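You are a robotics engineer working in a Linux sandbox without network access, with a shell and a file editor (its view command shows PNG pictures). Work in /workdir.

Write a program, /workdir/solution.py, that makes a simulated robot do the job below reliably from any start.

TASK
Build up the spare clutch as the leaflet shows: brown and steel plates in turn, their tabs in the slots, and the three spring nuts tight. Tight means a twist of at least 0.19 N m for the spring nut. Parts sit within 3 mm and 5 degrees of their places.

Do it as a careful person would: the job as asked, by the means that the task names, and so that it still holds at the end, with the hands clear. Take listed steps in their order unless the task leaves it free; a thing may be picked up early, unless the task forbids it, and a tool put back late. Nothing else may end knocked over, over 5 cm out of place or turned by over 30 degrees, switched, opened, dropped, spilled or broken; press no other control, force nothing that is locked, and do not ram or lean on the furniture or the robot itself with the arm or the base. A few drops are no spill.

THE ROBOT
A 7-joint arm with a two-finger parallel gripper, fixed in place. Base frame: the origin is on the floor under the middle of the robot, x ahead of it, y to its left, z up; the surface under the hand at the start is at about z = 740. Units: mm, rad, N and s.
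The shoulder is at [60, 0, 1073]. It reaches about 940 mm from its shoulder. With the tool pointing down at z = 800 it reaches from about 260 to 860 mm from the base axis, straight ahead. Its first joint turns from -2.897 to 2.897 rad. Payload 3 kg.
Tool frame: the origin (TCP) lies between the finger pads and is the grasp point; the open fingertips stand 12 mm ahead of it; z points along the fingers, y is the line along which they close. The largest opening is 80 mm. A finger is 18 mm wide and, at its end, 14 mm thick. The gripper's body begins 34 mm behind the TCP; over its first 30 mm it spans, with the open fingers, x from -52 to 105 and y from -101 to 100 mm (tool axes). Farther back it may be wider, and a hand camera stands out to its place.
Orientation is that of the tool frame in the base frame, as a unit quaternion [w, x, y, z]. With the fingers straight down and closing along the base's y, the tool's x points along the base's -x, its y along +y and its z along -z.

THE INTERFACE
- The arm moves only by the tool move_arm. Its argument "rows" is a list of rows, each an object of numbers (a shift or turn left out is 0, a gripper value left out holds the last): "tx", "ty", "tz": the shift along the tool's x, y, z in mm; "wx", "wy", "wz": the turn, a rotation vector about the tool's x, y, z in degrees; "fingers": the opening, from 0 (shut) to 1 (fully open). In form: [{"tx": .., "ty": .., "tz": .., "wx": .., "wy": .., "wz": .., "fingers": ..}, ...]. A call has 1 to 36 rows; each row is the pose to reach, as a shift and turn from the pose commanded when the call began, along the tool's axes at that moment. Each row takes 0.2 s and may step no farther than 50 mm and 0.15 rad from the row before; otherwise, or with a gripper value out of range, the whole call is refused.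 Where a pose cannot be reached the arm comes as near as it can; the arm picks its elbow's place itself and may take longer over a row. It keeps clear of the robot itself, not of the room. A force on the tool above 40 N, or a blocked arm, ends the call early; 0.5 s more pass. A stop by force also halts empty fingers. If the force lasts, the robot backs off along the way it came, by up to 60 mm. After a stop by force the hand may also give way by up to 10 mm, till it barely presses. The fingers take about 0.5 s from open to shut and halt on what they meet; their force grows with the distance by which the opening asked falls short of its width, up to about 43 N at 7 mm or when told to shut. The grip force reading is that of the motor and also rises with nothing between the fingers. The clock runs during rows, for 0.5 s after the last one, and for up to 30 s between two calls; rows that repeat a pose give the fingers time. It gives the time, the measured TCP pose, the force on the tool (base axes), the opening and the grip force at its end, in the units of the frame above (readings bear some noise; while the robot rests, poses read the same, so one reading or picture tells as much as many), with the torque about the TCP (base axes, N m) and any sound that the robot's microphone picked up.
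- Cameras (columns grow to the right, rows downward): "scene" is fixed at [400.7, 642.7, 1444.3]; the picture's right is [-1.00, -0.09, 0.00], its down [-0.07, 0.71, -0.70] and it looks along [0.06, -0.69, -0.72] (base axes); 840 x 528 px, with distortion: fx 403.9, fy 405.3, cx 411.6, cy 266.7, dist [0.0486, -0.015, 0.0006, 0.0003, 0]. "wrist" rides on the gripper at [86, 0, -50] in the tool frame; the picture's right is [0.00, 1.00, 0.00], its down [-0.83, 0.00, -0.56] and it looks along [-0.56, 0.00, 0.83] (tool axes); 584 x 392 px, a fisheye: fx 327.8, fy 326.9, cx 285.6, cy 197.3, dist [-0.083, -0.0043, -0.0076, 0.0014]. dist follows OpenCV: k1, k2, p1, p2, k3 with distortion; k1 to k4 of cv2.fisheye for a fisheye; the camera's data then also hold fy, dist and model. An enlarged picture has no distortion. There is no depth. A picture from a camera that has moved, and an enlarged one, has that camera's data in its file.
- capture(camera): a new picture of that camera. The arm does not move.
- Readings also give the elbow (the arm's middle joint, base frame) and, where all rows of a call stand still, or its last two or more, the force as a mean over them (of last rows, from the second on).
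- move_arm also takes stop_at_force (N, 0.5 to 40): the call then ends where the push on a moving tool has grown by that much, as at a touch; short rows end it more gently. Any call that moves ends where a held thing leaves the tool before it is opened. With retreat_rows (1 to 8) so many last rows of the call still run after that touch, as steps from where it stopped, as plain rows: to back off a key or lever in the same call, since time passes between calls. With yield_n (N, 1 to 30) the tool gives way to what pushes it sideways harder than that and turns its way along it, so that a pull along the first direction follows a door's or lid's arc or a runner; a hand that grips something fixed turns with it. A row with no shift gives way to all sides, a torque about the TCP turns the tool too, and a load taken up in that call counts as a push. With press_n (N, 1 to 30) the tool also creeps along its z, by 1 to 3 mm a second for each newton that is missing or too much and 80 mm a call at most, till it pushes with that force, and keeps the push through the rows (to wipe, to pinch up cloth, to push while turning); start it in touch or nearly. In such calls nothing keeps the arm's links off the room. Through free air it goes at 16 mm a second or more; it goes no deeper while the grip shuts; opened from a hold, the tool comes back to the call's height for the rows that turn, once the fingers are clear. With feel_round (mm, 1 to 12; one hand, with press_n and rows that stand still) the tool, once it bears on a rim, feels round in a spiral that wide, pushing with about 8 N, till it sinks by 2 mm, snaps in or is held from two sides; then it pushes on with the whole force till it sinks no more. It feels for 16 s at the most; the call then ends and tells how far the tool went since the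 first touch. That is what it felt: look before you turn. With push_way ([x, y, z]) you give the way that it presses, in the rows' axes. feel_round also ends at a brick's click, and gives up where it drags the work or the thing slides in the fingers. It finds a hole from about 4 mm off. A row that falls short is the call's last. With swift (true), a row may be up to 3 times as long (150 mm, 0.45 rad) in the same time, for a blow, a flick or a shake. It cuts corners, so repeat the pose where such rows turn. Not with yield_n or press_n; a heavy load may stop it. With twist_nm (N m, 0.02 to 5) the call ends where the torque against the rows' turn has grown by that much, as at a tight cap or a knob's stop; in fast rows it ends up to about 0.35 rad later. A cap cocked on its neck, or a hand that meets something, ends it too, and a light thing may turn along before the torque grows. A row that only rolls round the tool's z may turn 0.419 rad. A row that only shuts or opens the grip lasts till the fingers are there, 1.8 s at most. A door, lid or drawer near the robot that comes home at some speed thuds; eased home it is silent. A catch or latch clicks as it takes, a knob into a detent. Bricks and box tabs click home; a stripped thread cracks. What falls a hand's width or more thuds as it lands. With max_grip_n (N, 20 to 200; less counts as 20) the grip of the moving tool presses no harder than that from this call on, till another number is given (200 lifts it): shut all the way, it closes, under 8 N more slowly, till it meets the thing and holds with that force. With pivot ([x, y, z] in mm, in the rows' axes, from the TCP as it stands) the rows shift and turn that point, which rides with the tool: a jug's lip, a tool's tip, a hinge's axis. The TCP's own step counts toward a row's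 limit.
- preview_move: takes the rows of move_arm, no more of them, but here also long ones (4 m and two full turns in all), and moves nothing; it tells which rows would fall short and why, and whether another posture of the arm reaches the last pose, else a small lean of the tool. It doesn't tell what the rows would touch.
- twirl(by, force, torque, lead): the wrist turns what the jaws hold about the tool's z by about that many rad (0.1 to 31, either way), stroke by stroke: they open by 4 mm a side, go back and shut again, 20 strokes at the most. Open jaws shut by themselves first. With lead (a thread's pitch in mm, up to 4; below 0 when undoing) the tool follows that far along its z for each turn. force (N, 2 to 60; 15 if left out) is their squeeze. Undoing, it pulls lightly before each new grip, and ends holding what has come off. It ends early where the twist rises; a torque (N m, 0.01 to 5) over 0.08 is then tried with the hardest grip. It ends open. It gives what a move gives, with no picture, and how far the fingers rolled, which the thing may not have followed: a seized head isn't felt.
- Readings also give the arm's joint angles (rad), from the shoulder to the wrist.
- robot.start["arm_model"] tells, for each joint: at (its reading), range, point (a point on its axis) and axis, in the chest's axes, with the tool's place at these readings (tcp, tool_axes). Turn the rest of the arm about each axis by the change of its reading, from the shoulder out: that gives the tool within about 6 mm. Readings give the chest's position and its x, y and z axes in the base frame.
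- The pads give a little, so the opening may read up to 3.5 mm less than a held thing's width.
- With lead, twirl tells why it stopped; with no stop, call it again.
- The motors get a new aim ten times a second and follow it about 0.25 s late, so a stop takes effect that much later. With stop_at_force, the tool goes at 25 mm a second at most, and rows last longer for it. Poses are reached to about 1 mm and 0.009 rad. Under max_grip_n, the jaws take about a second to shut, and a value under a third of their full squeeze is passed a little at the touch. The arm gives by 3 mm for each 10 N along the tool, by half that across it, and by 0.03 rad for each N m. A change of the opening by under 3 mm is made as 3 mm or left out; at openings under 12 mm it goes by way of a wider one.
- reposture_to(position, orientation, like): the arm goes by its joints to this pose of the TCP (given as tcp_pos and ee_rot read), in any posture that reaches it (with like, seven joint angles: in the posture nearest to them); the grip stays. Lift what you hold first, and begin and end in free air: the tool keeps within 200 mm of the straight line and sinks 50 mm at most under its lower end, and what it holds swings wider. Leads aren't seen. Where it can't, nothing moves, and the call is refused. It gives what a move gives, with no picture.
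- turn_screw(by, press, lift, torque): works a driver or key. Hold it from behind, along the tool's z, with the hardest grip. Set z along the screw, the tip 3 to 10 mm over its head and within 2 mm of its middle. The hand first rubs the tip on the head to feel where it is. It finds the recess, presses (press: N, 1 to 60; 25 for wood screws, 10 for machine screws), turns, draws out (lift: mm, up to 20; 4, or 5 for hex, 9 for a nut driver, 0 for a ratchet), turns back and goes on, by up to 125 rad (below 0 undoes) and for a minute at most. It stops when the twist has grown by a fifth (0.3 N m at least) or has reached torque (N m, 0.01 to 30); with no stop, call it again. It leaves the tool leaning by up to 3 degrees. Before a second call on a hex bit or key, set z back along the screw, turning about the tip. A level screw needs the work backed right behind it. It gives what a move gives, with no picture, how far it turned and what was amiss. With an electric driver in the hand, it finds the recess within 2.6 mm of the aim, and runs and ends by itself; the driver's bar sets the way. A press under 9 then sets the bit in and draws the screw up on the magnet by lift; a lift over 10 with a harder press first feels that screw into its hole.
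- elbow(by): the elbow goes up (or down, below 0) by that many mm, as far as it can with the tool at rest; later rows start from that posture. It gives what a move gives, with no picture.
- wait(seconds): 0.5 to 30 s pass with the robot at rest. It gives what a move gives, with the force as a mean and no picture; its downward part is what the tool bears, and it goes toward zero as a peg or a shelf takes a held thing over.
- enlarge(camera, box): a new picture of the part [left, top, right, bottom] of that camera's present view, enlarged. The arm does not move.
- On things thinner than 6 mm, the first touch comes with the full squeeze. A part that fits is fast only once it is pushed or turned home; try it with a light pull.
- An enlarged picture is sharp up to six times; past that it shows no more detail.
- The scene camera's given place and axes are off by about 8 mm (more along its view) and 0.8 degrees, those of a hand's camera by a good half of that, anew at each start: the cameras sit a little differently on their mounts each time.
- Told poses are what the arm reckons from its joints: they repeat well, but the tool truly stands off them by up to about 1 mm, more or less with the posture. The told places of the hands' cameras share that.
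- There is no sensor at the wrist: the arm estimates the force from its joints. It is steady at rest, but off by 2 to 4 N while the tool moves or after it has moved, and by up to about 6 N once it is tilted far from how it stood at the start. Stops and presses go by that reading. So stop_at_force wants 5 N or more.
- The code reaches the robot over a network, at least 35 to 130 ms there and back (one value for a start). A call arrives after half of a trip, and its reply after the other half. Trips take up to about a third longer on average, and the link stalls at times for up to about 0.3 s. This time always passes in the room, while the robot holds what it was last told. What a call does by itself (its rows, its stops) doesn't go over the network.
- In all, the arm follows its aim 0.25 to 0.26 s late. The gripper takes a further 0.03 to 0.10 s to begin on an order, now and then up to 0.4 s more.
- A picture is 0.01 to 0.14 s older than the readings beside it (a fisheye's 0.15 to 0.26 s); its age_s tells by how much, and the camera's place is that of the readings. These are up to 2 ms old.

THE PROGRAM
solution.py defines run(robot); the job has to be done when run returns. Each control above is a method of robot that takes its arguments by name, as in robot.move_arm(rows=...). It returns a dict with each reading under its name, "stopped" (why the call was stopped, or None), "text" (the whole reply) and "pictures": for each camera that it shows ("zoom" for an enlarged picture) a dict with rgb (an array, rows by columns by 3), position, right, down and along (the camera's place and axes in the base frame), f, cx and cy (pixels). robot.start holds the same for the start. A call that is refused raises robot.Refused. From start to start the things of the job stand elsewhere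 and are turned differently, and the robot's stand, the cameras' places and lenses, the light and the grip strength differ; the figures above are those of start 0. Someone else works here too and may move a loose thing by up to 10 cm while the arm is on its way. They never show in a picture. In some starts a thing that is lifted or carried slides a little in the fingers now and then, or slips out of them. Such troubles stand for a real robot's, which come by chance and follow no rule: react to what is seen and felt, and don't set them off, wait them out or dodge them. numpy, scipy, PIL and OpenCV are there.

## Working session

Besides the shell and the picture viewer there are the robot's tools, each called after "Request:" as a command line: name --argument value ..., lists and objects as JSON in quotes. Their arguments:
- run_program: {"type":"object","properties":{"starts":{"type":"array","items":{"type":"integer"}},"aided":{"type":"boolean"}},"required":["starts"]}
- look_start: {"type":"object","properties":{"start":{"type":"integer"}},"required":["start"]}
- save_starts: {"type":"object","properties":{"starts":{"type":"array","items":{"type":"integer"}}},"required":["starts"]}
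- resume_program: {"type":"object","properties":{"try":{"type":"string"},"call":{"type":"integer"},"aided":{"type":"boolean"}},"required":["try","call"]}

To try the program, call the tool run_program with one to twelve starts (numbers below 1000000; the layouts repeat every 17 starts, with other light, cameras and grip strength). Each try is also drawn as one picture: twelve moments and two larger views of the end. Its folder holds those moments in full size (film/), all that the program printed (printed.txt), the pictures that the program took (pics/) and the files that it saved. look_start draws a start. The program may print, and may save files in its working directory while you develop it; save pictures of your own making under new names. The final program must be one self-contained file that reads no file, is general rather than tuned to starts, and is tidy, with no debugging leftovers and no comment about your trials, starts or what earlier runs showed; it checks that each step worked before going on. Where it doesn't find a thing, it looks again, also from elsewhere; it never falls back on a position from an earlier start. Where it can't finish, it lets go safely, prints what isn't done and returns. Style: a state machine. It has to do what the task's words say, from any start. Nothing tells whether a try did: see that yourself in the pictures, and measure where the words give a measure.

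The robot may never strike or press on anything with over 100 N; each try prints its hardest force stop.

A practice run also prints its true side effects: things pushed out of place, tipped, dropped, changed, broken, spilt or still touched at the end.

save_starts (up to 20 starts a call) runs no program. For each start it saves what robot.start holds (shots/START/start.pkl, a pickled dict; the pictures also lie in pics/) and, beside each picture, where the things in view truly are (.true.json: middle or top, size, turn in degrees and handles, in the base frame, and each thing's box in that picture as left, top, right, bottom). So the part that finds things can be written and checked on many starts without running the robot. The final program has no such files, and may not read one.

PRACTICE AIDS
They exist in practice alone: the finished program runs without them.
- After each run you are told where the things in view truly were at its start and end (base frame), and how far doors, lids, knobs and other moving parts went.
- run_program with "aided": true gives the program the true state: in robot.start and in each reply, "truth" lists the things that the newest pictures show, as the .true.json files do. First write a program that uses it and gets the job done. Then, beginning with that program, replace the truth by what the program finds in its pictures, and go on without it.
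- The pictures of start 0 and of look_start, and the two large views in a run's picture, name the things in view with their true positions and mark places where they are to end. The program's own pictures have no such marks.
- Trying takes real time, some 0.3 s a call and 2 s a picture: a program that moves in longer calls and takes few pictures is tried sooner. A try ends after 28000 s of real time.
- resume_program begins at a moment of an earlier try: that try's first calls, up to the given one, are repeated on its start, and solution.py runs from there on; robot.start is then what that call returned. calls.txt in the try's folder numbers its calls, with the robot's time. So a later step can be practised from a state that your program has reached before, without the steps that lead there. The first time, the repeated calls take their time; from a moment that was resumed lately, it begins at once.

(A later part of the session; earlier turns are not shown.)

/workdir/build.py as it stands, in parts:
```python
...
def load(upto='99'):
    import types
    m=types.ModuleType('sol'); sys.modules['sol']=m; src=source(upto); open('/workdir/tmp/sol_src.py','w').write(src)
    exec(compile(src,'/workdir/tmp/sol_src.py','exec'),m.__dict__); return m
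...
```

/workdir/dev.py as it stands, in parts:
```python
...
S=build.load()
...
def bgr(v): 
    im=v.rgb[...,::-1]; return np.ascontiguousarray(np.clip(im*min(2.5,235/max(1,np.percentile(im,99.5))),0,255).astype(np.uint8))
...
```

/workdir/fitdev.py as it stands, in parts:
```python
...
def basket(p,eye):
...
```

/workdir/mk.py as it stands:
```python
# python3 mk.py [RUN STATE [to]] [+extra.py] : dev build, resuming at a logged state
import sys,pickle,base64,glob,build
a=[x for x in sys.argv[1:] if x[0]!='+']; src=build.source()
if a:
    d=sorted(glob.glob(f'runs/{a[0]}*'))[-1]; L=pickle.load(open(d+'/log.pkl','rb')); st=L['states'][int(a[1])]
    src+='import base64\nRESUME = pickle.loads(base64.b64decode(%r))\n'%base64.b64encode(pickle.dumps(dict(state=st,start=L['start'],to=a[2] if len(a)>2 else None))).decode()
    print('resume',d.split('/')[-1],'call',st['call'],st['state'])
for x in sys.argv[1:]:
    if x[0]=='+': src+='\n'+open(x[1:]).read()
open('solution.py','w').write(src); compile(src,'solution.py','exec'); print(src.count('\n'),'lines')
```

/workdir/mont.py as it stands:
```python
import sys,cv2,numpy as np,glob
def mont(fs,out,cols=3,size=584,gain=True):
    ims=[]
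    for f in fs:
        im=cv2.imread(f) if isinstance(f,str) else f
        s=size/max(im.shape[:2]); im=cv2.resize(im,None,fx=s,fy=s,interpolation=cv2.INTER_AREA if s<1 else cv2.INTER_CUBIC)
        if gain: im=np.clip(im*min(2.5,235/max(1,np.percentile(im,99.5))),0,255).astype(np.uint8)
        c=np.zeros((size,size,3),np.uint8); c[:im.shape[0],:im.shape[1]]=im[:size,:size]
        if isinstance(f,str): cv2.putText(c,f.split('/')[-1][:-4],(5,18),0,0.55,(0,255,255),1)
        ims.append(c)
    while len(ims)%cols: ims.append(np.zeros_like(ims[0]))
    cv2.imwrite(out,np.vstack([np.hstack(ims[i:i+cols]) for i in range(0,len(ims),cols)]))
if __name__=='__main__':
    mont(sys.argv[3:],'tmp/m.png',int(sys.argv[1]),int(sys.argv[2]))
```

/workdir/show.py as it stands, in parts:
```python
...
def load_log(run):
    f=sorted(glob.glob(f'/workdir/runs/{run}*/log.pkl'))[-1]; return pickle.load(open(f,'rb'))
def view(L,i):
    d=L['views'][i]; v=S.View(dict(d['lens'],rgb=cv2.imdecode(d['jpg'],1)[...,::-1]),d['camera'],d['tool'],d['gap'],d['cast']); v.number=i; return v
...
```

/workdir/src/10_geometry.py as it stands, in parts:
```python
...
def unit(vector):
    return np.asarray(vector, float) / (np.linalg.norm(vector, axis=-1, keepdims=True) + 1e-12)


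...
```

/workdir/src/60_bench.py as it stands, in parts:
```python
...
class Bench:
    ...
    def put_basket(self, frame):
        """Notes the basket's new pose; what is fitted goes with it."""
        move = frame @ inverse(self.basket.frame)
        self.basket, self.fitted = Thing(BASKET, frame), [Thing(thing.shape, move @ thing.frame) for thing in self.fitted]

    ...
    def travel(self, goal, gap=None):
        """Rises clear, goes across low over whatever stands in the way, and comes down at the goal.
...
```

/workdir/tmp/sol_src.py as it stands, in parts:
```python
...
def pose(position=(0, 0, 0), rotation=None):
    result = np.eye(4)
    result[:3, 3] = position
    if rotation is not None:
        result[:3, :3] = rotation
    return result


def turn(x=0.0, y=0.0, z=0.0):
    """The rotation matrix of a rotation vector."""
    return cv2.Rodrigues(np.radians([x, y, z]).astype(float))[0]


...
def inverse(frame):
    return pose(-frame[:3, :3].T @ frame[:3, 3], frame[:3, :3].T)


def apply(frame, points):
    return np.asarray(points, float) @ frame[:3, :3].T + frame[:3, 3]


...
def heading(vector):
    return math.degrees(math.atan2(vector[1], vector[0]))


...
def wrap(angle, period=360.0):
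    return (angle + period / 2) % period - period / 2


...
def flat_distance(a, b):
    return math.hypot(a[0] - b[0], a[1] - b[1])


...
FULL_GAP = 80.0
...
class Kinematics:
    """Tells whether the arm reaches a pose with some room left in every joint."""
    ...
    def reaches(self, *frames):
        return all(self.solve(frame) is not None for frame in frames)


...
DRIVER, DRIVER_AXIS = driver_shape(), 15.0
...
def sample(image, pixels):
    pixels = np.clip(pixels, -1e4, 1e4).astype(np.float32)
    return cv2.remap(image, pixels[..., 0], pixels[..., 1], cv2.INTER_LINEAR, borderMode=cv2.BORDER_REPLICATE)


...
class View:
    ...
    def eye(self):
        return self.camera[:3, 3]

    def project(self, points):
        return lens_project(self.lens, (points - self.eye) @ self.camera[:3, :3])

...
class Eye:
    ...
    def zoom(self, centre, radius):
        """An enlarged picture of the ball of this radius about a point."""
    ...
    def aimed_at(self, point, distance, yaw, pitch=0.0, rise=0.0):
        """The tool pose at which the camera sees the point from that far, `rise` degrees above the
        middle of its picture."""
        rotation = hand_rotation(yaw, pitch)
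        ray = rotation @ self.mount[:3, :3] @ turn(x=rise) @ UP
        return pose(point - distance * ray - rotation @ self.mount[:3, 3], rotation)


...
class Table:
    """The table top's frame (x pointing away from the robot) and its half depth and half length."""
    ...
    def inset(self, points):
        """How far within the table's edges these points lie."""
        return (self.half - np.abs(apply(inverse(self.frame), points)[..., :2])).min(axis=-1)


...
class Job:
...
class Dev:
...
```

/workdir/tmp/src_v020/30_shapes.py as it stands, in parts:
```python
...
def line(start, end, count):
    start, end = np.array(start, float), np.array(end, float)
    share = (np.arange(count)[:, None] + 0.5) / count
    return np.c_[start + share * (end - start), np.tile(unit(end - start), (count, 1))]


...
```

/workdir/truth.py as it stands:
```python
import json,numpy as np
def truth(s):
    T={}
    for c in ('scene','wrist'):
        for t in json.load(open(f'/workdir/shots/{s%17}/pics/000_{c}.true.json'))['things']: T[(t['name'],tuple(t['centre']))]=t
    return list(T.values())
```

Request:
resume_program --try "021_start24" --call 529 --aided true

```text
start 24: the program ran to its end; ended at 1614 s after 115 calls; force stops 0; side effects: none; picture: runs/024_start24/film.png
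truly, at the start (base frame, mm): clutch basket middle [705.0, -66.0, 785.0], turned -90.0 degrees; brown friction plate middle [605.0, 172.0, 758.0], turned -80.0 degrees; steel clutch plate middle [578.0, 315.0, 758.0], turned -80.0 degrees; brown friction plate middle [722.0, 342.0, 758.0], turned -80.0 degrees; steel clutch plate middle [748.0, 198.0, 758.0], turned -80.0 degrees; brown friction plate middle [740.0, -393.0, 758.0], turned -90.0 degrees; clutch pusher middle [595.0, -362.0, 756.0], turned 179.0 degrees; pressure plate middle [651.0, -263.0, 768.0], turned -179.0 degrees; red clutch spring middle [716.0, -488.0, 747.0], turned -179.0 degrees; red clutch spring middle [763.0, -172.0, 758.0], turned -120.0 degrees; red clutch spring middle [823.0, -429.0, 749.0], turned -73.0 degrees; spring nut middle [568.0, -184.0, 754.0], turned 49.0 degrees; spring nut middle [634.0, -419.0, 754.0], turned -31.0 degrees; spring nut middle [594.0, -416.0, 754.0], turned -161.0 degrees; clutch plate board middle [663.0, 257.0, 748.0], turned -80.0 degrees
truly, at the end (base frame, mm): clutch basket middle [704.0, -66.0, 785.0], turned -90.0 degrees; steel clutch plate middle [704.0, -67.0, 792.0], turned -150.0 degrees; brown friction plate middle [704.0, -67.0, 795.0], turned -150.0 degrees; pressure plate middle [704.0, -67.0, 806.0], turned 149.0 degrees; red clutch spring middle [727.0, -67.0, 809.0], turned -156.0 degrees; red clutch spring middle [693.0, -47.0, 809.0], turned -152.0 degrees; red clutch spring middle [693.0, -85.0, 809.0], turned -178.0 degrees; spring nut middle [693.0, -47.0, 823.0], turned 59.0 degrees; spring nut middle [693.0, -85.0, 823.0], turned -21.0 degrees; spring nut middle [726.0, -67.0, 823.0], turned -123.0 degrees; clutch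 leaflet middle [960.0, -169.0, 873.0], turned -93.0 degrees; clutch spring board middle [665.0, -318.0, 750.0], turned -90.0 degrees; clutch plate board middle [663.0, 257.0, 748.0], turned -80.0 degrees; yellow nut driver middle [547.0, -353.0, 764.0], turned -90.0 degrees
.1  0.8 -0.9] tilt 0 yaw -23.0
      nut at [ 0.21 -0.16 34.15] yaw 7.9
      tighten True 9.3 [ 0.8 -0.9  0.1] [-0.06, 0.3, -0.03] 38.1 yaw 110.0
      tighten True 9.3 [ 0.2 -1.  -0.7] [-0.15, 0.08, 0.03] 37.9 yaw 92.1
      tighten True 9.3 [ 0.  -3.3  1.5] [0.22, 0.18, 0.03] 38.3 yaw 73.7
      tighten True 9.3 [-0.1 -2.6 -0.2] [0.17, 0.17, -0.04] 38.1 yaw 55.9
      tighten True 9.3 [-0.1 -1.1  0.1] [-0.12, 0.26, 0.11] 38.0 yaw 38.1
      tighten True 9.3 [-0.3 -3.1  0.3] [0.02, -0.06, 0.14] 37.6 yaw 20.0
      tighten True 10.5 [ 0.4 -1.7 -0.7] [-0.05, 0.06, 0.24] 37.7 yaw 2.1
camout yaw -125.0
    #2 basket basket v2 q 0.82 [703.8 -66.2 783.6] tilt 0.0 yaw 89.9 err [-0.2 -0.2 -0.4] tilt 0 yaw -90.0
    #3 nut nut v3 q 0.79 [726.  -66.1 817.6] tilt 0.2 yaw 144.4 err [-0.   0.9 -0.1] tilt 0 yaw -125.0
      nut at [ 0.21 -0.22 33.95] yaw 24.4
0.08 ['STOP -41 (-0.10>-0.05 g9.3)', 'STOP -13 (0.10>0.10 g9.3)', 'STOP -6 (0.11>0.06 g9.3)', 'STOP -4 (0.13>0.05 g9.3)'] 6.0
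0.12 ['STOP -5 (0.13>0.16 g9.3)', 'STOP -13 (0.07>0.11 g9.3)', 'STOP -19 (0.00>0.07 g9.3)', 'STOP -3 (0.10>0.01 g9.3)'] 5.0
0.16 ['STOP -27 (0.00>0.11 g9.3)', 'STOP -36 (-0.07>0.09 g9.3)', 'STOP -10 (0.05>0.06 g9.3)', 'STOP -7 (0.12>0.14 g9.3)'] 9.0
0.2 ['STOP -8 (-0.01>0.05 g9.3)', 'STOP -10 (-0.06>0.01 g9.3)', 'STOP -45 (-0.14>0.07 g9.3)', 'STOP -5 (0.05>0.05 g9.3)'] 6.0
0.24 ['STOP -0 (0.02>0.07 g9.3)', 'ran 2 (0.04>0.09 g9.3)', 'STOP -3 (0.04>0.15 g9.3)', 'STOP -9 (-0.01>0.10 g9.3)'] 10.0
0.28 ['STOP -6 (-0.04>0.11 g9.3)', 'STOP -42 (-0.10>0.11 g9.3)', 'ran 2 (0.10>0.18 g9.3)', 'STOP -12 (-0.03>0.11 g9.3)'] 12.0
0.32 ['ran 2 (0.05>0.19 g9.3)', 'STOP -19 (-0.02>0.17 g9.3)', 'ran 2 (0.04>0.14 g9.3)', 'ran 2 (0.00>0.22 g9.3)'] 2.0
0.36 ['ran 2 (-0.05>0.03 g9.3)', 'ran 2 (0.04>0.02 g9.3)', 'STOP -1 (-0.06>0.23 g9.3)', 'STOP -4 (0.05>0.21 g9.3)'] 6.0
0.42 ['ran 2 (0.06>0.14 g9.3)', 'ran 2 (0.01>0.27 g9.6)', 'ran 2 (-0.02>0.27 g9.3)', 'ran 2 (-0.08>0.19 g9.6)'] 2.0
0.5 ['ran 2 (0.11>0.27 g9.6)', 'ran 2 (-0.02>0.27 g9.6)', 'ran 2 (0.00>0.21 g9.6)', 'ran 2 (-0.01>0.24 g9.6)'] 2.0
time: 1610.8
tcp_pos: [727.1, -65.9, 832.1]
ee_rot: [-0.004, -0.194, 0.981, -0.001]
force: [1.4, -0.7, 1.1]
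torque: [-0.38, 0.2, 0.24]
finger_gap: 9.6
grasp_force: 38.2
joint angles: [0.469, 0.824, -0.66, 1.684, 0.628, 0.866, -0.85]
elbow: [328.9, 80.0, 1240.1]
joints allow a turn about the tool's z of: [3.142, -3.665]
chest position: [-0.1, 0.0, 1073.1]
chest axes: [[1.0, 0.0, 0.0], [0.0, 1.0, 0.0], [0.0, 0.0, 1.0]]
```

```bash
cd /workdir && cat dev.py | head -40; python3 - <<'E'
from show import *
import glob
for d in sorted(glob.glob('runs/02[01]_start*')):
    try: L=pickle.load(open(d+'/log.pkl','rb'))
    except: continue
    st=[s for s in L['states'] if s['loose']][0]
    D=[t for t in st['loose'] if t[0]=='nut driver']; sb=st['fixed'][3][1]; b=st['fixed'][0][1]
    if not D: print(d,'none'); continue
    D=D[0][1]; rel=S.inverse(sb)@D; T=S.Table(*st['table']); sh=S.Kinematics(L['start']).shoulder
    ends=S.apply(D,[(-115,0,0),(116,0,0)])
    print(d[5:],'drv',D[:3,3].round(),'rel board',rel[:3,3].round(),'%.0f'%S.heading(rel[:,0]),'handle reach %.0f dir-bearing %.0f'%(S.flat_distance(ends[0],sh),S.wrap(S.heading(D[:,0])-S.heading(ends[0]-sh))),'inset',T.inset(ends).round(),'basket reach %.0f'%S.flat_distance(b[:3,3],sh))
print(L['start']['arm_model'])
E
sed -n '/^BOARD_TOP\|^PLATE_SEATS\|^SPRING_SEATS\|^def board_shape/,+22p' src/30_shapes.py | head -70
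```

```text
import pickle,numpy as np,cv2,time,build
from scipy.spatial.transform import Rotation
from mont import mont
from truth import truth
np.set_printoptions(precision=2,suppress=True,linewidth=200)
S=build.load()
def toolpose(r):
    w,x,y,z=r['ee_rot']; return S.pose(r['tcp_pos'],Rotation.from_quat([x,y,z,w]).as_matrix())
def views_of(path,mount=None,kinds=('zoom',)):
    st,L=pickle.load(open(path,'rb')); last=st; V=[]
    if mount is None: mount=S.inverse(toolpose(st))@S.camera_pose(st['pictures']['wrist'])
    for n,kw,r in L:
        if isinstance(r,dict) and 'tcp_pos' in r: last=r
        if n in('enlarge','capture'):
            for k,p in r['pictures'].items():
                if k in kinds:
                    T=toolpose(last); V.append(S.View(p,T@mount,T,last['finger_gap']))
    return st,V,mount
def bgr(v): 
    im=v.rgb[...,::-1]; return np.ascontiguousarray(np.clip(im*min(2.5,235/max(1,np.percentile(im,99.5))),0,255).astype(np.uint8))
def draw(v,items,scale=1,cover=None):
    im=cv2.resize(bgr(v),None,fx=scale,fy=scale,interpolation=cv2.INTER_CUBIC)
    for k,(shape,frame) in enumerate(items):
        p,d=S.visible_edges(shape,frame,v,cover)
        for q in (v.project(p)+0.5)*scale-0.5:
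            cv2.circle(im,(int(q[0]*8),int(q[1]*8)),7,[(0,255,255),(255,0,255),(0,255,0),(255,255,0)][k%4],-1,cv2.LINE_AA,3)
    return im
def fmt(F): return '%s tilt %.2f yaw %.2f'%(F[:3,3],S.tilt_of(F),S.heading(F[:3,0]))
import json,glob,os
def run_views(folder,mount=None,gap=80,kind='zoom'):
    """views from a run's pics folder"""
    def pic(f):
        p=json.load(open(f)); p['rgb']=cv2.imread(f[:-5]+'.png')[...,::-1].copy(); return p
    n=int(folder.rstrip('/').split('start')[-1])
    st=pickle.load(open(f'/workdir/shots/{n%17}/start.pkl','rb'))
    nominal=S.inverse(toolpose(st))@S.camera_pose(st['pictures']['wrist'])
    V={}
    for f in sorted(glob.glob(folder+f'/pics/*_{kind}.json')):
        p=pic(f); T=S.camera_pose(p)@S.inverse(nominal)
        V[int(os.path.basename(f)[:3])]=S.View(p,T@(nominal if mount is None else mount),T,gap)
020_start17 drv [ 396. -301.  759.] rel board [  33. -119.   12.] 0 handle reach 383 dir-bearing -61 inset [128. 130.] basket reach 512
020_start18 drv [572. 118. 760.] rel board [  32. -119.   11.] 0 handle reach 487 dir-bearing -77 inset [136. 111.] basket reach 655
020_start19 drv [706.  67. 762.] rel board [  34. -119.   12.] 0 handle reach 583 dir-bearing -59 inset [130. 130.] basket reach 702
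020_start20 drv [599. 174. 760.] rel board [  32. -119.   11.] -0 handle reach 524 dir-bearing -74 inset [131. 130.] basket reach 663
020_start21 drv [610. 181. 760.] rel board [  33. -118.   11.] -1 handle reach 554 dir-bearing -84 inset [113.  76.] basket reach 689
020_start22 drv [528. 175. 762.] rel board [  33. -119.   14.] -1 handle reach 465 dir-bearing -79 inset [134. 132.] basket reach 589
020_start23 drv [554.  94. 764.] rel board [  33. -119.   14.] -1 handle reach 448 dir-bearing -68 inset [143. 142.] basket reach 569
020_start29 drv [ 397. -301.  762.] rel board [  33. -119.   14.] -0 handle reach 385 dir-bearing -61 inset [130. 130.] basket reach 522
021_start18 drv [572. 118. 759.] rel board [  32. -119.   10.] 0 handle reach 487 dir-bearing -77 inset [136. 110.] basket reach 655
021_start22 drv [529. 174. 762.] rel board [  33. -118.   13.] -0 handle reach 465 dir-bearing -79 inset [134. 131.] basket reach 589
021_start24 drv [ 546. -351.  760.] rel board [  33. -119.   12.] -0 handle reach 540 dir-bearing -64 inset [133. 135.] basket reach 648
021_start25 drv [602. 169. 761.] rel board [  33. -118.   12.] -1 handle reach 523 dir-bearing -73 inset [129. 132.] basket reach 679
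021_start26 drv [599. 114. 763.] rel board [  33. -119.   14.] -1 handle reach 502 dir-bearing -71 inset [143. 133.] basket reach 618
021_start27 drv [661. -26. 760.] rel board [  33. -119.   12.] 1 handle reach 523 dir-bearing -51 inset [132. 132.] basket reach 580
021_start28 drv [ 496. -350.  762.] rel board [  33. -119.   13.] -0 handle reach 496 dir-bearing -62 inset [130. 130.] basket reach 525
021_start30 drv [583. 206. 760.] rel board [  33. -118.   12.] -1 handle reach 522 dir-bearing -75 inset [134. 146.] basket reach 718
021_start31 drv [ 408. -397.  755.] rel board [  33. -116.    6.] -2 handle reach 458 dir-bearing -58 inset [154. 130.] basket reach 543
021_start32 drv [631. 143. 760.] rel board [  33. -119.   11.] 1 handle reach 550 dir-bearing -76 inset [141. 117.] basket reach 675
021_start33 drv [705.  69. 765.] rel board [  33. -119.   16.] -1 handle reach 588 dir-bearing -63 inset [137. 126.] basket reach 672
{'at': [0.41696, -0.10123, 0.00506, 2.27905, 0.00052, 0.96429, 0.42097], 'range': [[-2.86234, 2.86234], [-1.72788, 1.72788], [-2.86234, 2.86234], [0.10472, 3.03687], [-2.86234, 2.86234], [-0.57596, 3.12414], [-3.64774, 2.07694]], 'point': [[60.0, 0.0, 0.0], [60.0, 0.0, 0.0], [30.8, -12.9, 314.4], [105.7, 20.7, 322.7], [436.3, 169.1, 171.4], [436.3, 169.1, 171.4], [516.6, 205.1, 64.4]], 'axis': [[0.0, 0.0, 1.0], [-0.4051, 0.9143, 0.0], [-0.0923, -0.0409, 0.9949], [-0.4097, 0.9122, -0.0005], [0.7493, 0.3362, -0.5705], [-0.4094, 0.9124, 0.0], [-0.0005, -0.0003, -1.0]], 'slides': [False, False, False, False, False, False, False], 'tcp': [516.5, 205.1, -35.6], 'tool_axes': [[-1.0, -0.0008, 0.0005], [-0.0008, 1.0, -0.0003], [-0.0005, -0.0003, -1.0]]}
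PLATE_SEATS = [(73, 73), (-73, -73), (-73, 73), (73, -73)]
SPRING_SEATS = [(75.5, 75), (-71.5, 75)]
PLATE_FITTINGS = [(x + side, y, 3, 49, RAIL_HEIGHT) for x, y in PLATE_SEATS for side in (-28, 28)]
SPRING_FITTINGS = ([(x + side, y, 3, 49, RAIL_HEIGHT) for x, y in SPRING_SEATS for side in (-28, 28)]
                   + [(-119.5, -25, 11.5, 11.5, 12)] + [(x, -25, 4, 4, 8) for x in (-59, -9, 41)]
                   + [(x, -72, 2.8, 2.8, 6) for x in (-119, -71, -23)])


def board_shape(name, fittings):
    edges = [repeated([line((BOARD_HALF, -135, 0), (BOARD_HALF, 135, 0), 60)], 4)]
    edges += [rectangle(*fitting, 5.0) for fitting in fittings]
    return Shape(name, edges, tops=[slab(0, 0, BOARD_HALF, BOARD_HALF, 0)] + [slab(*fitting) for fitting in fittings])


PLATE_BOARD, SPRING_BOARD = board_shape("plate board", PLATE_FITTINGS), board_shape("spring board", SPRING_FITTINGS)

# The leaflet's frame: in the middle of its foot, x pointing backwards.
LEAFLET_SLOPE = 1.9
LEAFLET = Shape(
    "leaflet",
    [line((x, -205, x * LEAFLET_SLOPE), (x, 205, x * LEAFLET_SLOPE), count) for x, count in ((1, 120), (46, 60))]
    + [line((3, y, 3 * LEAFLET_SLOPE), (50, y, 50 * LEAFLET_SLOPE), count)
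       for y, count in ((-210, 45), (-101, 15), (0, 15), (101, 15), (210, 45))],
```

```bash
cd /workdir && cat > tmp/x_drv.py <<'E'
def probe(job):
    bench, arm = job.bench, job.bench.arm
    bench.put_basket(pose(bench.basket.position, turn(z=heading(bench.basket.frame[:, 0]))))
    d = next(t for t in bench.loose if t.shape is DRIVER); F = d.frame; h = heading(F[:, 0])
    def shot(x, radius, dist, yaw, pitch):
        p = apply(F, (x, 0, 2))
        g = bench.eye.aimed_at(p, dist, yaw, pitch, 8)
        if not bench.reaches(g): print('no', x, yaw, pitch); return
        bench.travel(g, FULL_GAP); v = bench.eye.zoom(p, radius)
        print(v.number, [t for t in Dev.truth if 'driver' in t['name']])
    shot(0, 130, 260, h + 90, -20)
    shot(-60, 65, 180, h + 90, -20)
    shot(-60, 65, 180, h + 90, 30)
    shot(0, 130, 260, h + 90, 30)
    shot(100, 30, 160, h + 90, -20)
    shot(100, 30, 160, h + 90, 30)
    shot(112, 25, 170, h + 180, 38)
    shot(-90, 40, 170, h, 35)
Job.probe = probe
E
python3 mk.py 021_start27 107 probe +tmp/x_drv.py
```

```text
resume 021_start27 call 587 finish
2359 lines
```

Request:
resume_program --try "021_start27" --call 587 --aided true

```text
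start 27: the program ran to its end; ended at 1312 s after 18 calls; force stops 0; side effects: none; picture: runs/025_start27/film.png
truly, at the start (base frame, mm): clutch basket middle [539.0, 326.0, 785.0], turned -44.0 degrees; brown friction plate middle [257.0, 386.0, 758.0], turned -53.0 degrees; steel clutch plate middle [170.0, 503.0, 758.0], turned -53.0 degrees; brown friction plate middle [287.0, 590.0, 758.0], turned -53.0 degrees; steel clutch plate middle [374.0, 473.0, 758.0], turned -53.0 degrees; brown friction plate middle [830.0, 78.0, 758.0], turned -46.0 degrees; clutch pusher middle [579.0, 95.0, 756.0], turned -59.0 degrees; pressure plate middle [708.0, 190.0, 767.0], turned -159.0 degrees; red clutch spring middle [746.0, 14.0, 758.0], turned -157.0 degrees; red clutch spring middle [790.0, 4.0, 758.0], turned 109.0 degrees; red clutch spring middle [561.0, 16.0, 749.0], turned 154.0 degrees; spring nut middle [622.0, 83.0, 754.0], turned -60.0 degrees; spring nut middle [634.0, 267.0, 745.0], turned 9.0 degrees; spring nut middle [550.0, 75.0, 754.0], turned -128.0 degrees; clutch plate board middle [272.0, 488.0, 748.0], turned -53.0 degrees
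truly, at the end (base frame, mm): clutch basket middle [537.0, 326.0, 785.0], turned -44.0 degrees; brown friction plate middle [536.0, 326.0, 785.0], turned -104.0 degrees; brown friction plate middle [536.0, 326.0, 790.0], turned -105.0 degrees; brown friction plate middle [537.0, 326.0, 795.0], turned 76.0 degrees; pressure plate middle [536.0, 326.0, 806.0], turned -164.0 degrees; red clutch spring middle [543.0, 304.0, 809.0], turned -19.0 degrees; red clutch spring middle [551.0, 341.0, 809.0], turned 124.0 degrees; red clutch spring middle [515.0, 331.0, 809.0], turned 112.0 degrees; spring nut middle [552.0, 342.0, 823.0], turned -27.0 degrees; spring nut middle [515.0, 331.0, 823.0], turned -68.0 degrees; spring nut middle [543.0, 305.0, 823.0], turned -56.0 degrees; yellow nut driver middle [663.0, -26.0, 764.0], turned -46.0 degrees; clutch spring board middle [724.0, 81.0, 750.0], turned -46.0 degrees
[0] probe step 13 call 588 t 1275 cpu 0
0 [{'name': 'yellow nut driver', 'centre': [663.0, -26.0, 764.0], 'size': [229.0, 34.0, 30.0], 'yaw': -46.0, 'tilt': 0, 'foot_top_z': [749.0, 779.0], 'handles': [[616.0, 23.0, 764.0]]}]
1 [{'name': 'yellow nut driver', 'centre': [663.0, -26.0, 764.0], 'size': [229.0, 34.0, 30.0], 'yaw': -46.0, 'tilt': 0, 'foot_top_z': [749.0, 779.0], 'handles': [[616.0, 23.0, 764.0]]}]
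2 [{'name': 'yellow nut driver', 'centre': [663.0, -26.0, 764.0], 'size': [229.0, 34.0, 30.0], 'yaw': -46.0, 'tilt': 0, 'foot_top_z': [749.0, 779.0], 'handles': [[616.0, 23.0, 764.0]]}]
3 [{'name': 'yellow nut driver', 'centre': [663.0, -26.0, 764.0], 'size': [229.0, 34.0, 30.0], 'yaw': -46.0, 'tilt': 0, 'foot_top_z': [749.0, 779.0], 'handles': [[616.0, 23.0, 764.0]]}]
4 [{'name': 'yellow nut driver', 'centre': [663.0, -26.0, 764.0], 'size': [229.0, 34.0, 30.0], 'yaw': -46.0, 'tilt': 0, 'foot_top_z': [749.0, 779.0], 'handles': [[616.0, 23.0, 764.0]]}]
5 [{'name': 'yellow nut driver', 'centre': [663.0, -26.0, 764.0], 'size': [229.0, 34.0, 30.0], 'yaw': -46.0, 'tilt': 0, 'foot_top_z': [749.0, 779.0], 'handles': [[616.0, 23.0, 764.0]]}]
6 [{'name': 'yellow nut driver', 'centre': [663.0, -26.0, 764.0], 'size': [229.0, 34.0, 30.0], 'yaw': -46.0, 'tilt': 0, 'foot_top_z': [749.0, 779.0], 'handles': [[616.0, 23.0, 764.0]]}]
7 [{'name': 'yellow nut driver', 'centre': [663.0, -26.0, 764.0], 'size': [229.0, 34.0, 30.0], 'yaw': -46.0, 'tilt': 0, 'foot_top_z': [749.0, 779.0], 'handles': [[616.0, 23.0, 764.0]]}]
```

```bash
cd /workdir && python3 show.py 025_start27 4 500 v0-7
```

```text
(no output)
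```

View /workdir/tmp/m.png

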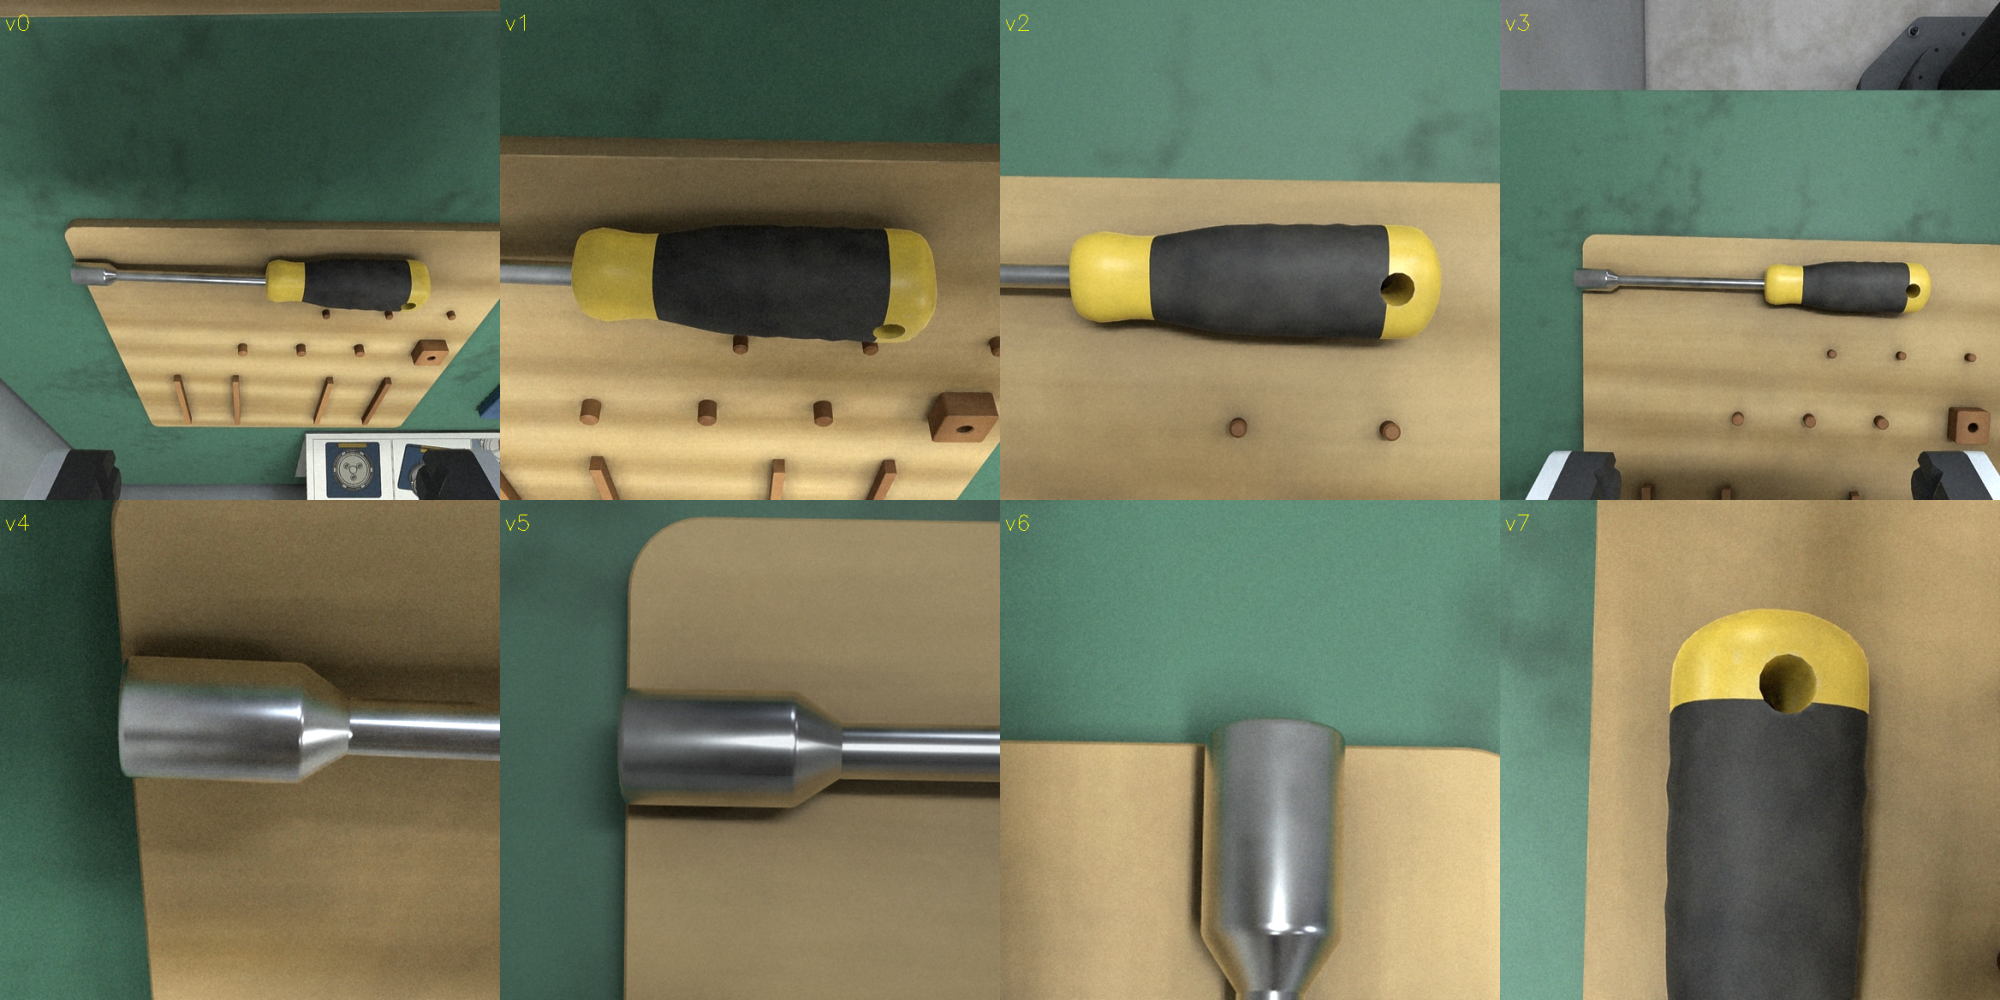

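```bash
cd /workdir && sed -n '55,135p' src/30_shapes.py; cat src/45_calib.py | head -24; sed -n '/^def hand_rotation/,/^def /p' src/10_geometry.py; python3 - <<'E'
from show import *
L=load_log('025_start27'); F=S.pose((663,-26,764),S.turn(z=-46))
rows=[]
for i,(x0,x1) in ((2,(-120,5)),(1,(-120,5)),(5,(60,122)),(4,(60,122))):
    v=view(L,i); sc=1900/125 if x0<0 else 950/62
    X,Y=np.meshgrid(np.arange(x0,x1,1/sc),np.arange(21,-21,-1/sc) if x0<0 else np.arange(11,-11,-1/sc))
    # plane through the axis, square to the view
    e=S.apply(S.inverse(F),v.eye); n=S.unit(np.array([0,e[1],e[2]])); w=np.array([0,n[2],-n[1]])
    P=S.apply(F,X[...,None]*np.array([1,0,0])+Y[...,None]*w)
    im=S.sample(bgr(v),v.project(P)).copy()
    for x in range(x0+(-x0)%5,x1,5):
        c=int((x-x0)*sc); cv2.line(im,(c,0),(c,14),(0,0,255),1)
        if x%10==0: cv2.putText(im,str(x),(c-14,30),0,.5,(0,0,255),1)
    for y in range(-20,21,5):
        r=int((Y[0,0]-y)*sc); cv2.line(im,(0,r),(im.shape[1],r),(255,255,0),1) if y%10==0 else cv2.line(im,(0,r),(25,r),(255,255,0),1)
    print(i,e.round()); rows.append(im)
b=np.hstack(rows[2:])[:,:1900]; b=np.pad(b,((0,0),(0,1900-b.shape[1]),(0,0)))
cv2.imwrite('tmp/m.png',np.vstack([rows[0][:,:1900],rows[1][:,:1900],b]))
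E
```

```text
    def skin(self):
        """Points all over the surface."""
        points = list(self.tops)
        if self.inside is not None:
            span = min(self.radius + 1, 68.0)
            across = np.arange(-span, span, SKIN_STEP, dtype=np.float32)
            heights = np.arange(max(self.edges[:, 2].min(), -10) - 2.45, self.edges[:, 2].max() + 2, SKIN_STEP,
                                dtype=np.float32)
            cells = np.stack(np.meshgrid(across, across, heights), axis=-1)
            solid = self.inside(cells)
            points.append(cells[solid & ~ndimage.binary_erosion(solid)])
        return np.vstack(points)

    def bounds(self):
        return self.skin.min(axis=0) - SKIN_STEP, self.skin.max(axis=0) + SKIN_STEP

    def tones(self, view):
        """The image in which to look for the edges."""
        return view.tones

    def outlines(self, eye):
        edges = [self.edges]
        for x, y, radius, bottom, top in self.tubes:
            towards = eye - (x, y, 0)
            side = math.degrees(math.acos(min(1.0, radius / max(math.hypot(*towards[:2]), 1e-6))))
            for angle in (heading(towards) - side, heading(towards) + side):
                foot = polar(radius, angle) + (x, y, 0)
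                edges.append(line(foot + bottom * UP, foot + top * UP, 8))
        return np.vstack(edges)

    def seen_from(self, eye):
        edges = self.outlines(eye)
        if self.inside is None:
            return edges
        rays = edges[:, None, :3] + unit(eye - edges[:, :3])[:, None] * self.steps[:, None]
        return edges[~self.inside(rays).any(axis=1)]


class Coil(Shape):
    """A spring, whose `edges` are the middle lines of its end turns. Only its red outline counts."""

    def tones(self, view):
        return view.redness

    def seen_from(self, eye):
        edges = self.outlines(eye)
        turns, sides = edges[:len(self.edges)], edges[len(self.edges):]
        across = unit(np.cross(turns[:, 3:], eye - turns[:, :3]))
        across *= np.sign((across[:, :2] * turns[:, :2]).sum(axis=1, keepdims=True))
        outer = across[:, 2] * turns[:, 2] > 0
        return np.vstack([sides, np.c_[turns[:, :3] + WIRE_RADIUS * across, turns[:, 3:]][outer]])


# The basket's frame: on its axis, on its floor; slots at multiples of 60 degrees from x, label at +y.
BASKET_FLOOR = 44.0                                     # above the table
BASE_TOP, BASE_HALF = -33.0, 80.0
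WALL = (52.9, 57.5, 19.0, 7.5)                          # inner radius, outer radius, height, half a slot
HUB = (31.5, 36.5, 12.0, 7.1)
BOSS_TOP, BOSS_RADIUS = 6.0, 10.6
STUD_ANGLES = (30.0, 150.0, 270.0)
STUDS = [polar(22.0, angle) for angle in STUD_ANGLES]
STUD_SHOULDER, STUD_TOP = 30.5, 46.0
CHAMFER = 1.3


def crown_edges(inner, outer, height, slot):
    rim = height - CHAMFER
    edges = [arc(radius, z, 12, first=end, last=60 - end) for radius, z, end in (
        (inner, rim, slot), (outer, rim, slot), (inner, 0, slot),
        (inner + CHAMFER, height, slot + 2), (outer - CHAMFER, height, slot + 2))]
    for angle in (slot, 60 - slot):
        edges += [line(polar(inner, angle, 0), polar(inner, angle, rim), 5),
                  line(polar(outer, angle, 0), polar(outer, angle, rim), 5),
                  line(polar(inner, angle, rim), polar(outer, angle, rim), 4),
                  line(polar(inner, angle, 0), polar(outer, angle, 0), 2)]
    return repeated(edges, 6)


def inside_basket(points):
def meeting_point(rays):
    """The point nearest to some lines of sight, each from an eye through a point; if they run alike,
    near the first of these points."""
    matrix, vector = 0.002 * np.eye(3), 0.002 * rays[0][1]
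    for eye, point in rays:
        across = np.eye(3) - np.outer(unit(point - eye), unit(point - eye))
        matrix, vector = matrix + across, vector + across @ point
    return np.linalg.solve(matrix, vector)


def locate(shape, views, frames, reach, cell, slack, tries=3, cover=None):
    """Searches the first view from these poses, and fits the best few finds to all views. Gives the
    best pose and its quality."""
    fits = []
    for _, frame in search(shape, views[0], frames, reach, cell, tries):
        rays = [(view.eye, search(shape, view, [frame], 6 * cell if view is views[0] else 10, cell)[0][1][:3, 3])
                for view in views]
        fits.append(refine(shape, views, pose(meeting_point(rays), frame[:3, :3]), slack, cover=cover))
    return max(fits, key=lambda pair: pair[1])


def calibrate(sightings, fingers, mount):
    """The camera's pose on the tool and the basket's pose in the room. `fingers` is the tool's pose as
    the camera saw it, `sightings` are pairs of a tool pose and the basket's pose as the camera saw it
def hand_rotation(yaw, pitch=0.0):
    """Fingers down, the camera looking along yaw. A positive pitch leans the hand away from the
    camera, so that the camera rises and looks down more steeply."""
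    return turn(z=yaw) @ turn(y=pitch) @ np.diag([-1.0, 1.0, -1.0])


class Setback(Exception):
    """A step did not work out; the message says how."""


2 [-63.  10. 178.]
1 [ -59. -131.  123.]
5 [ 98.  11. 157.]
4 [ 100. -115.  109.]
```

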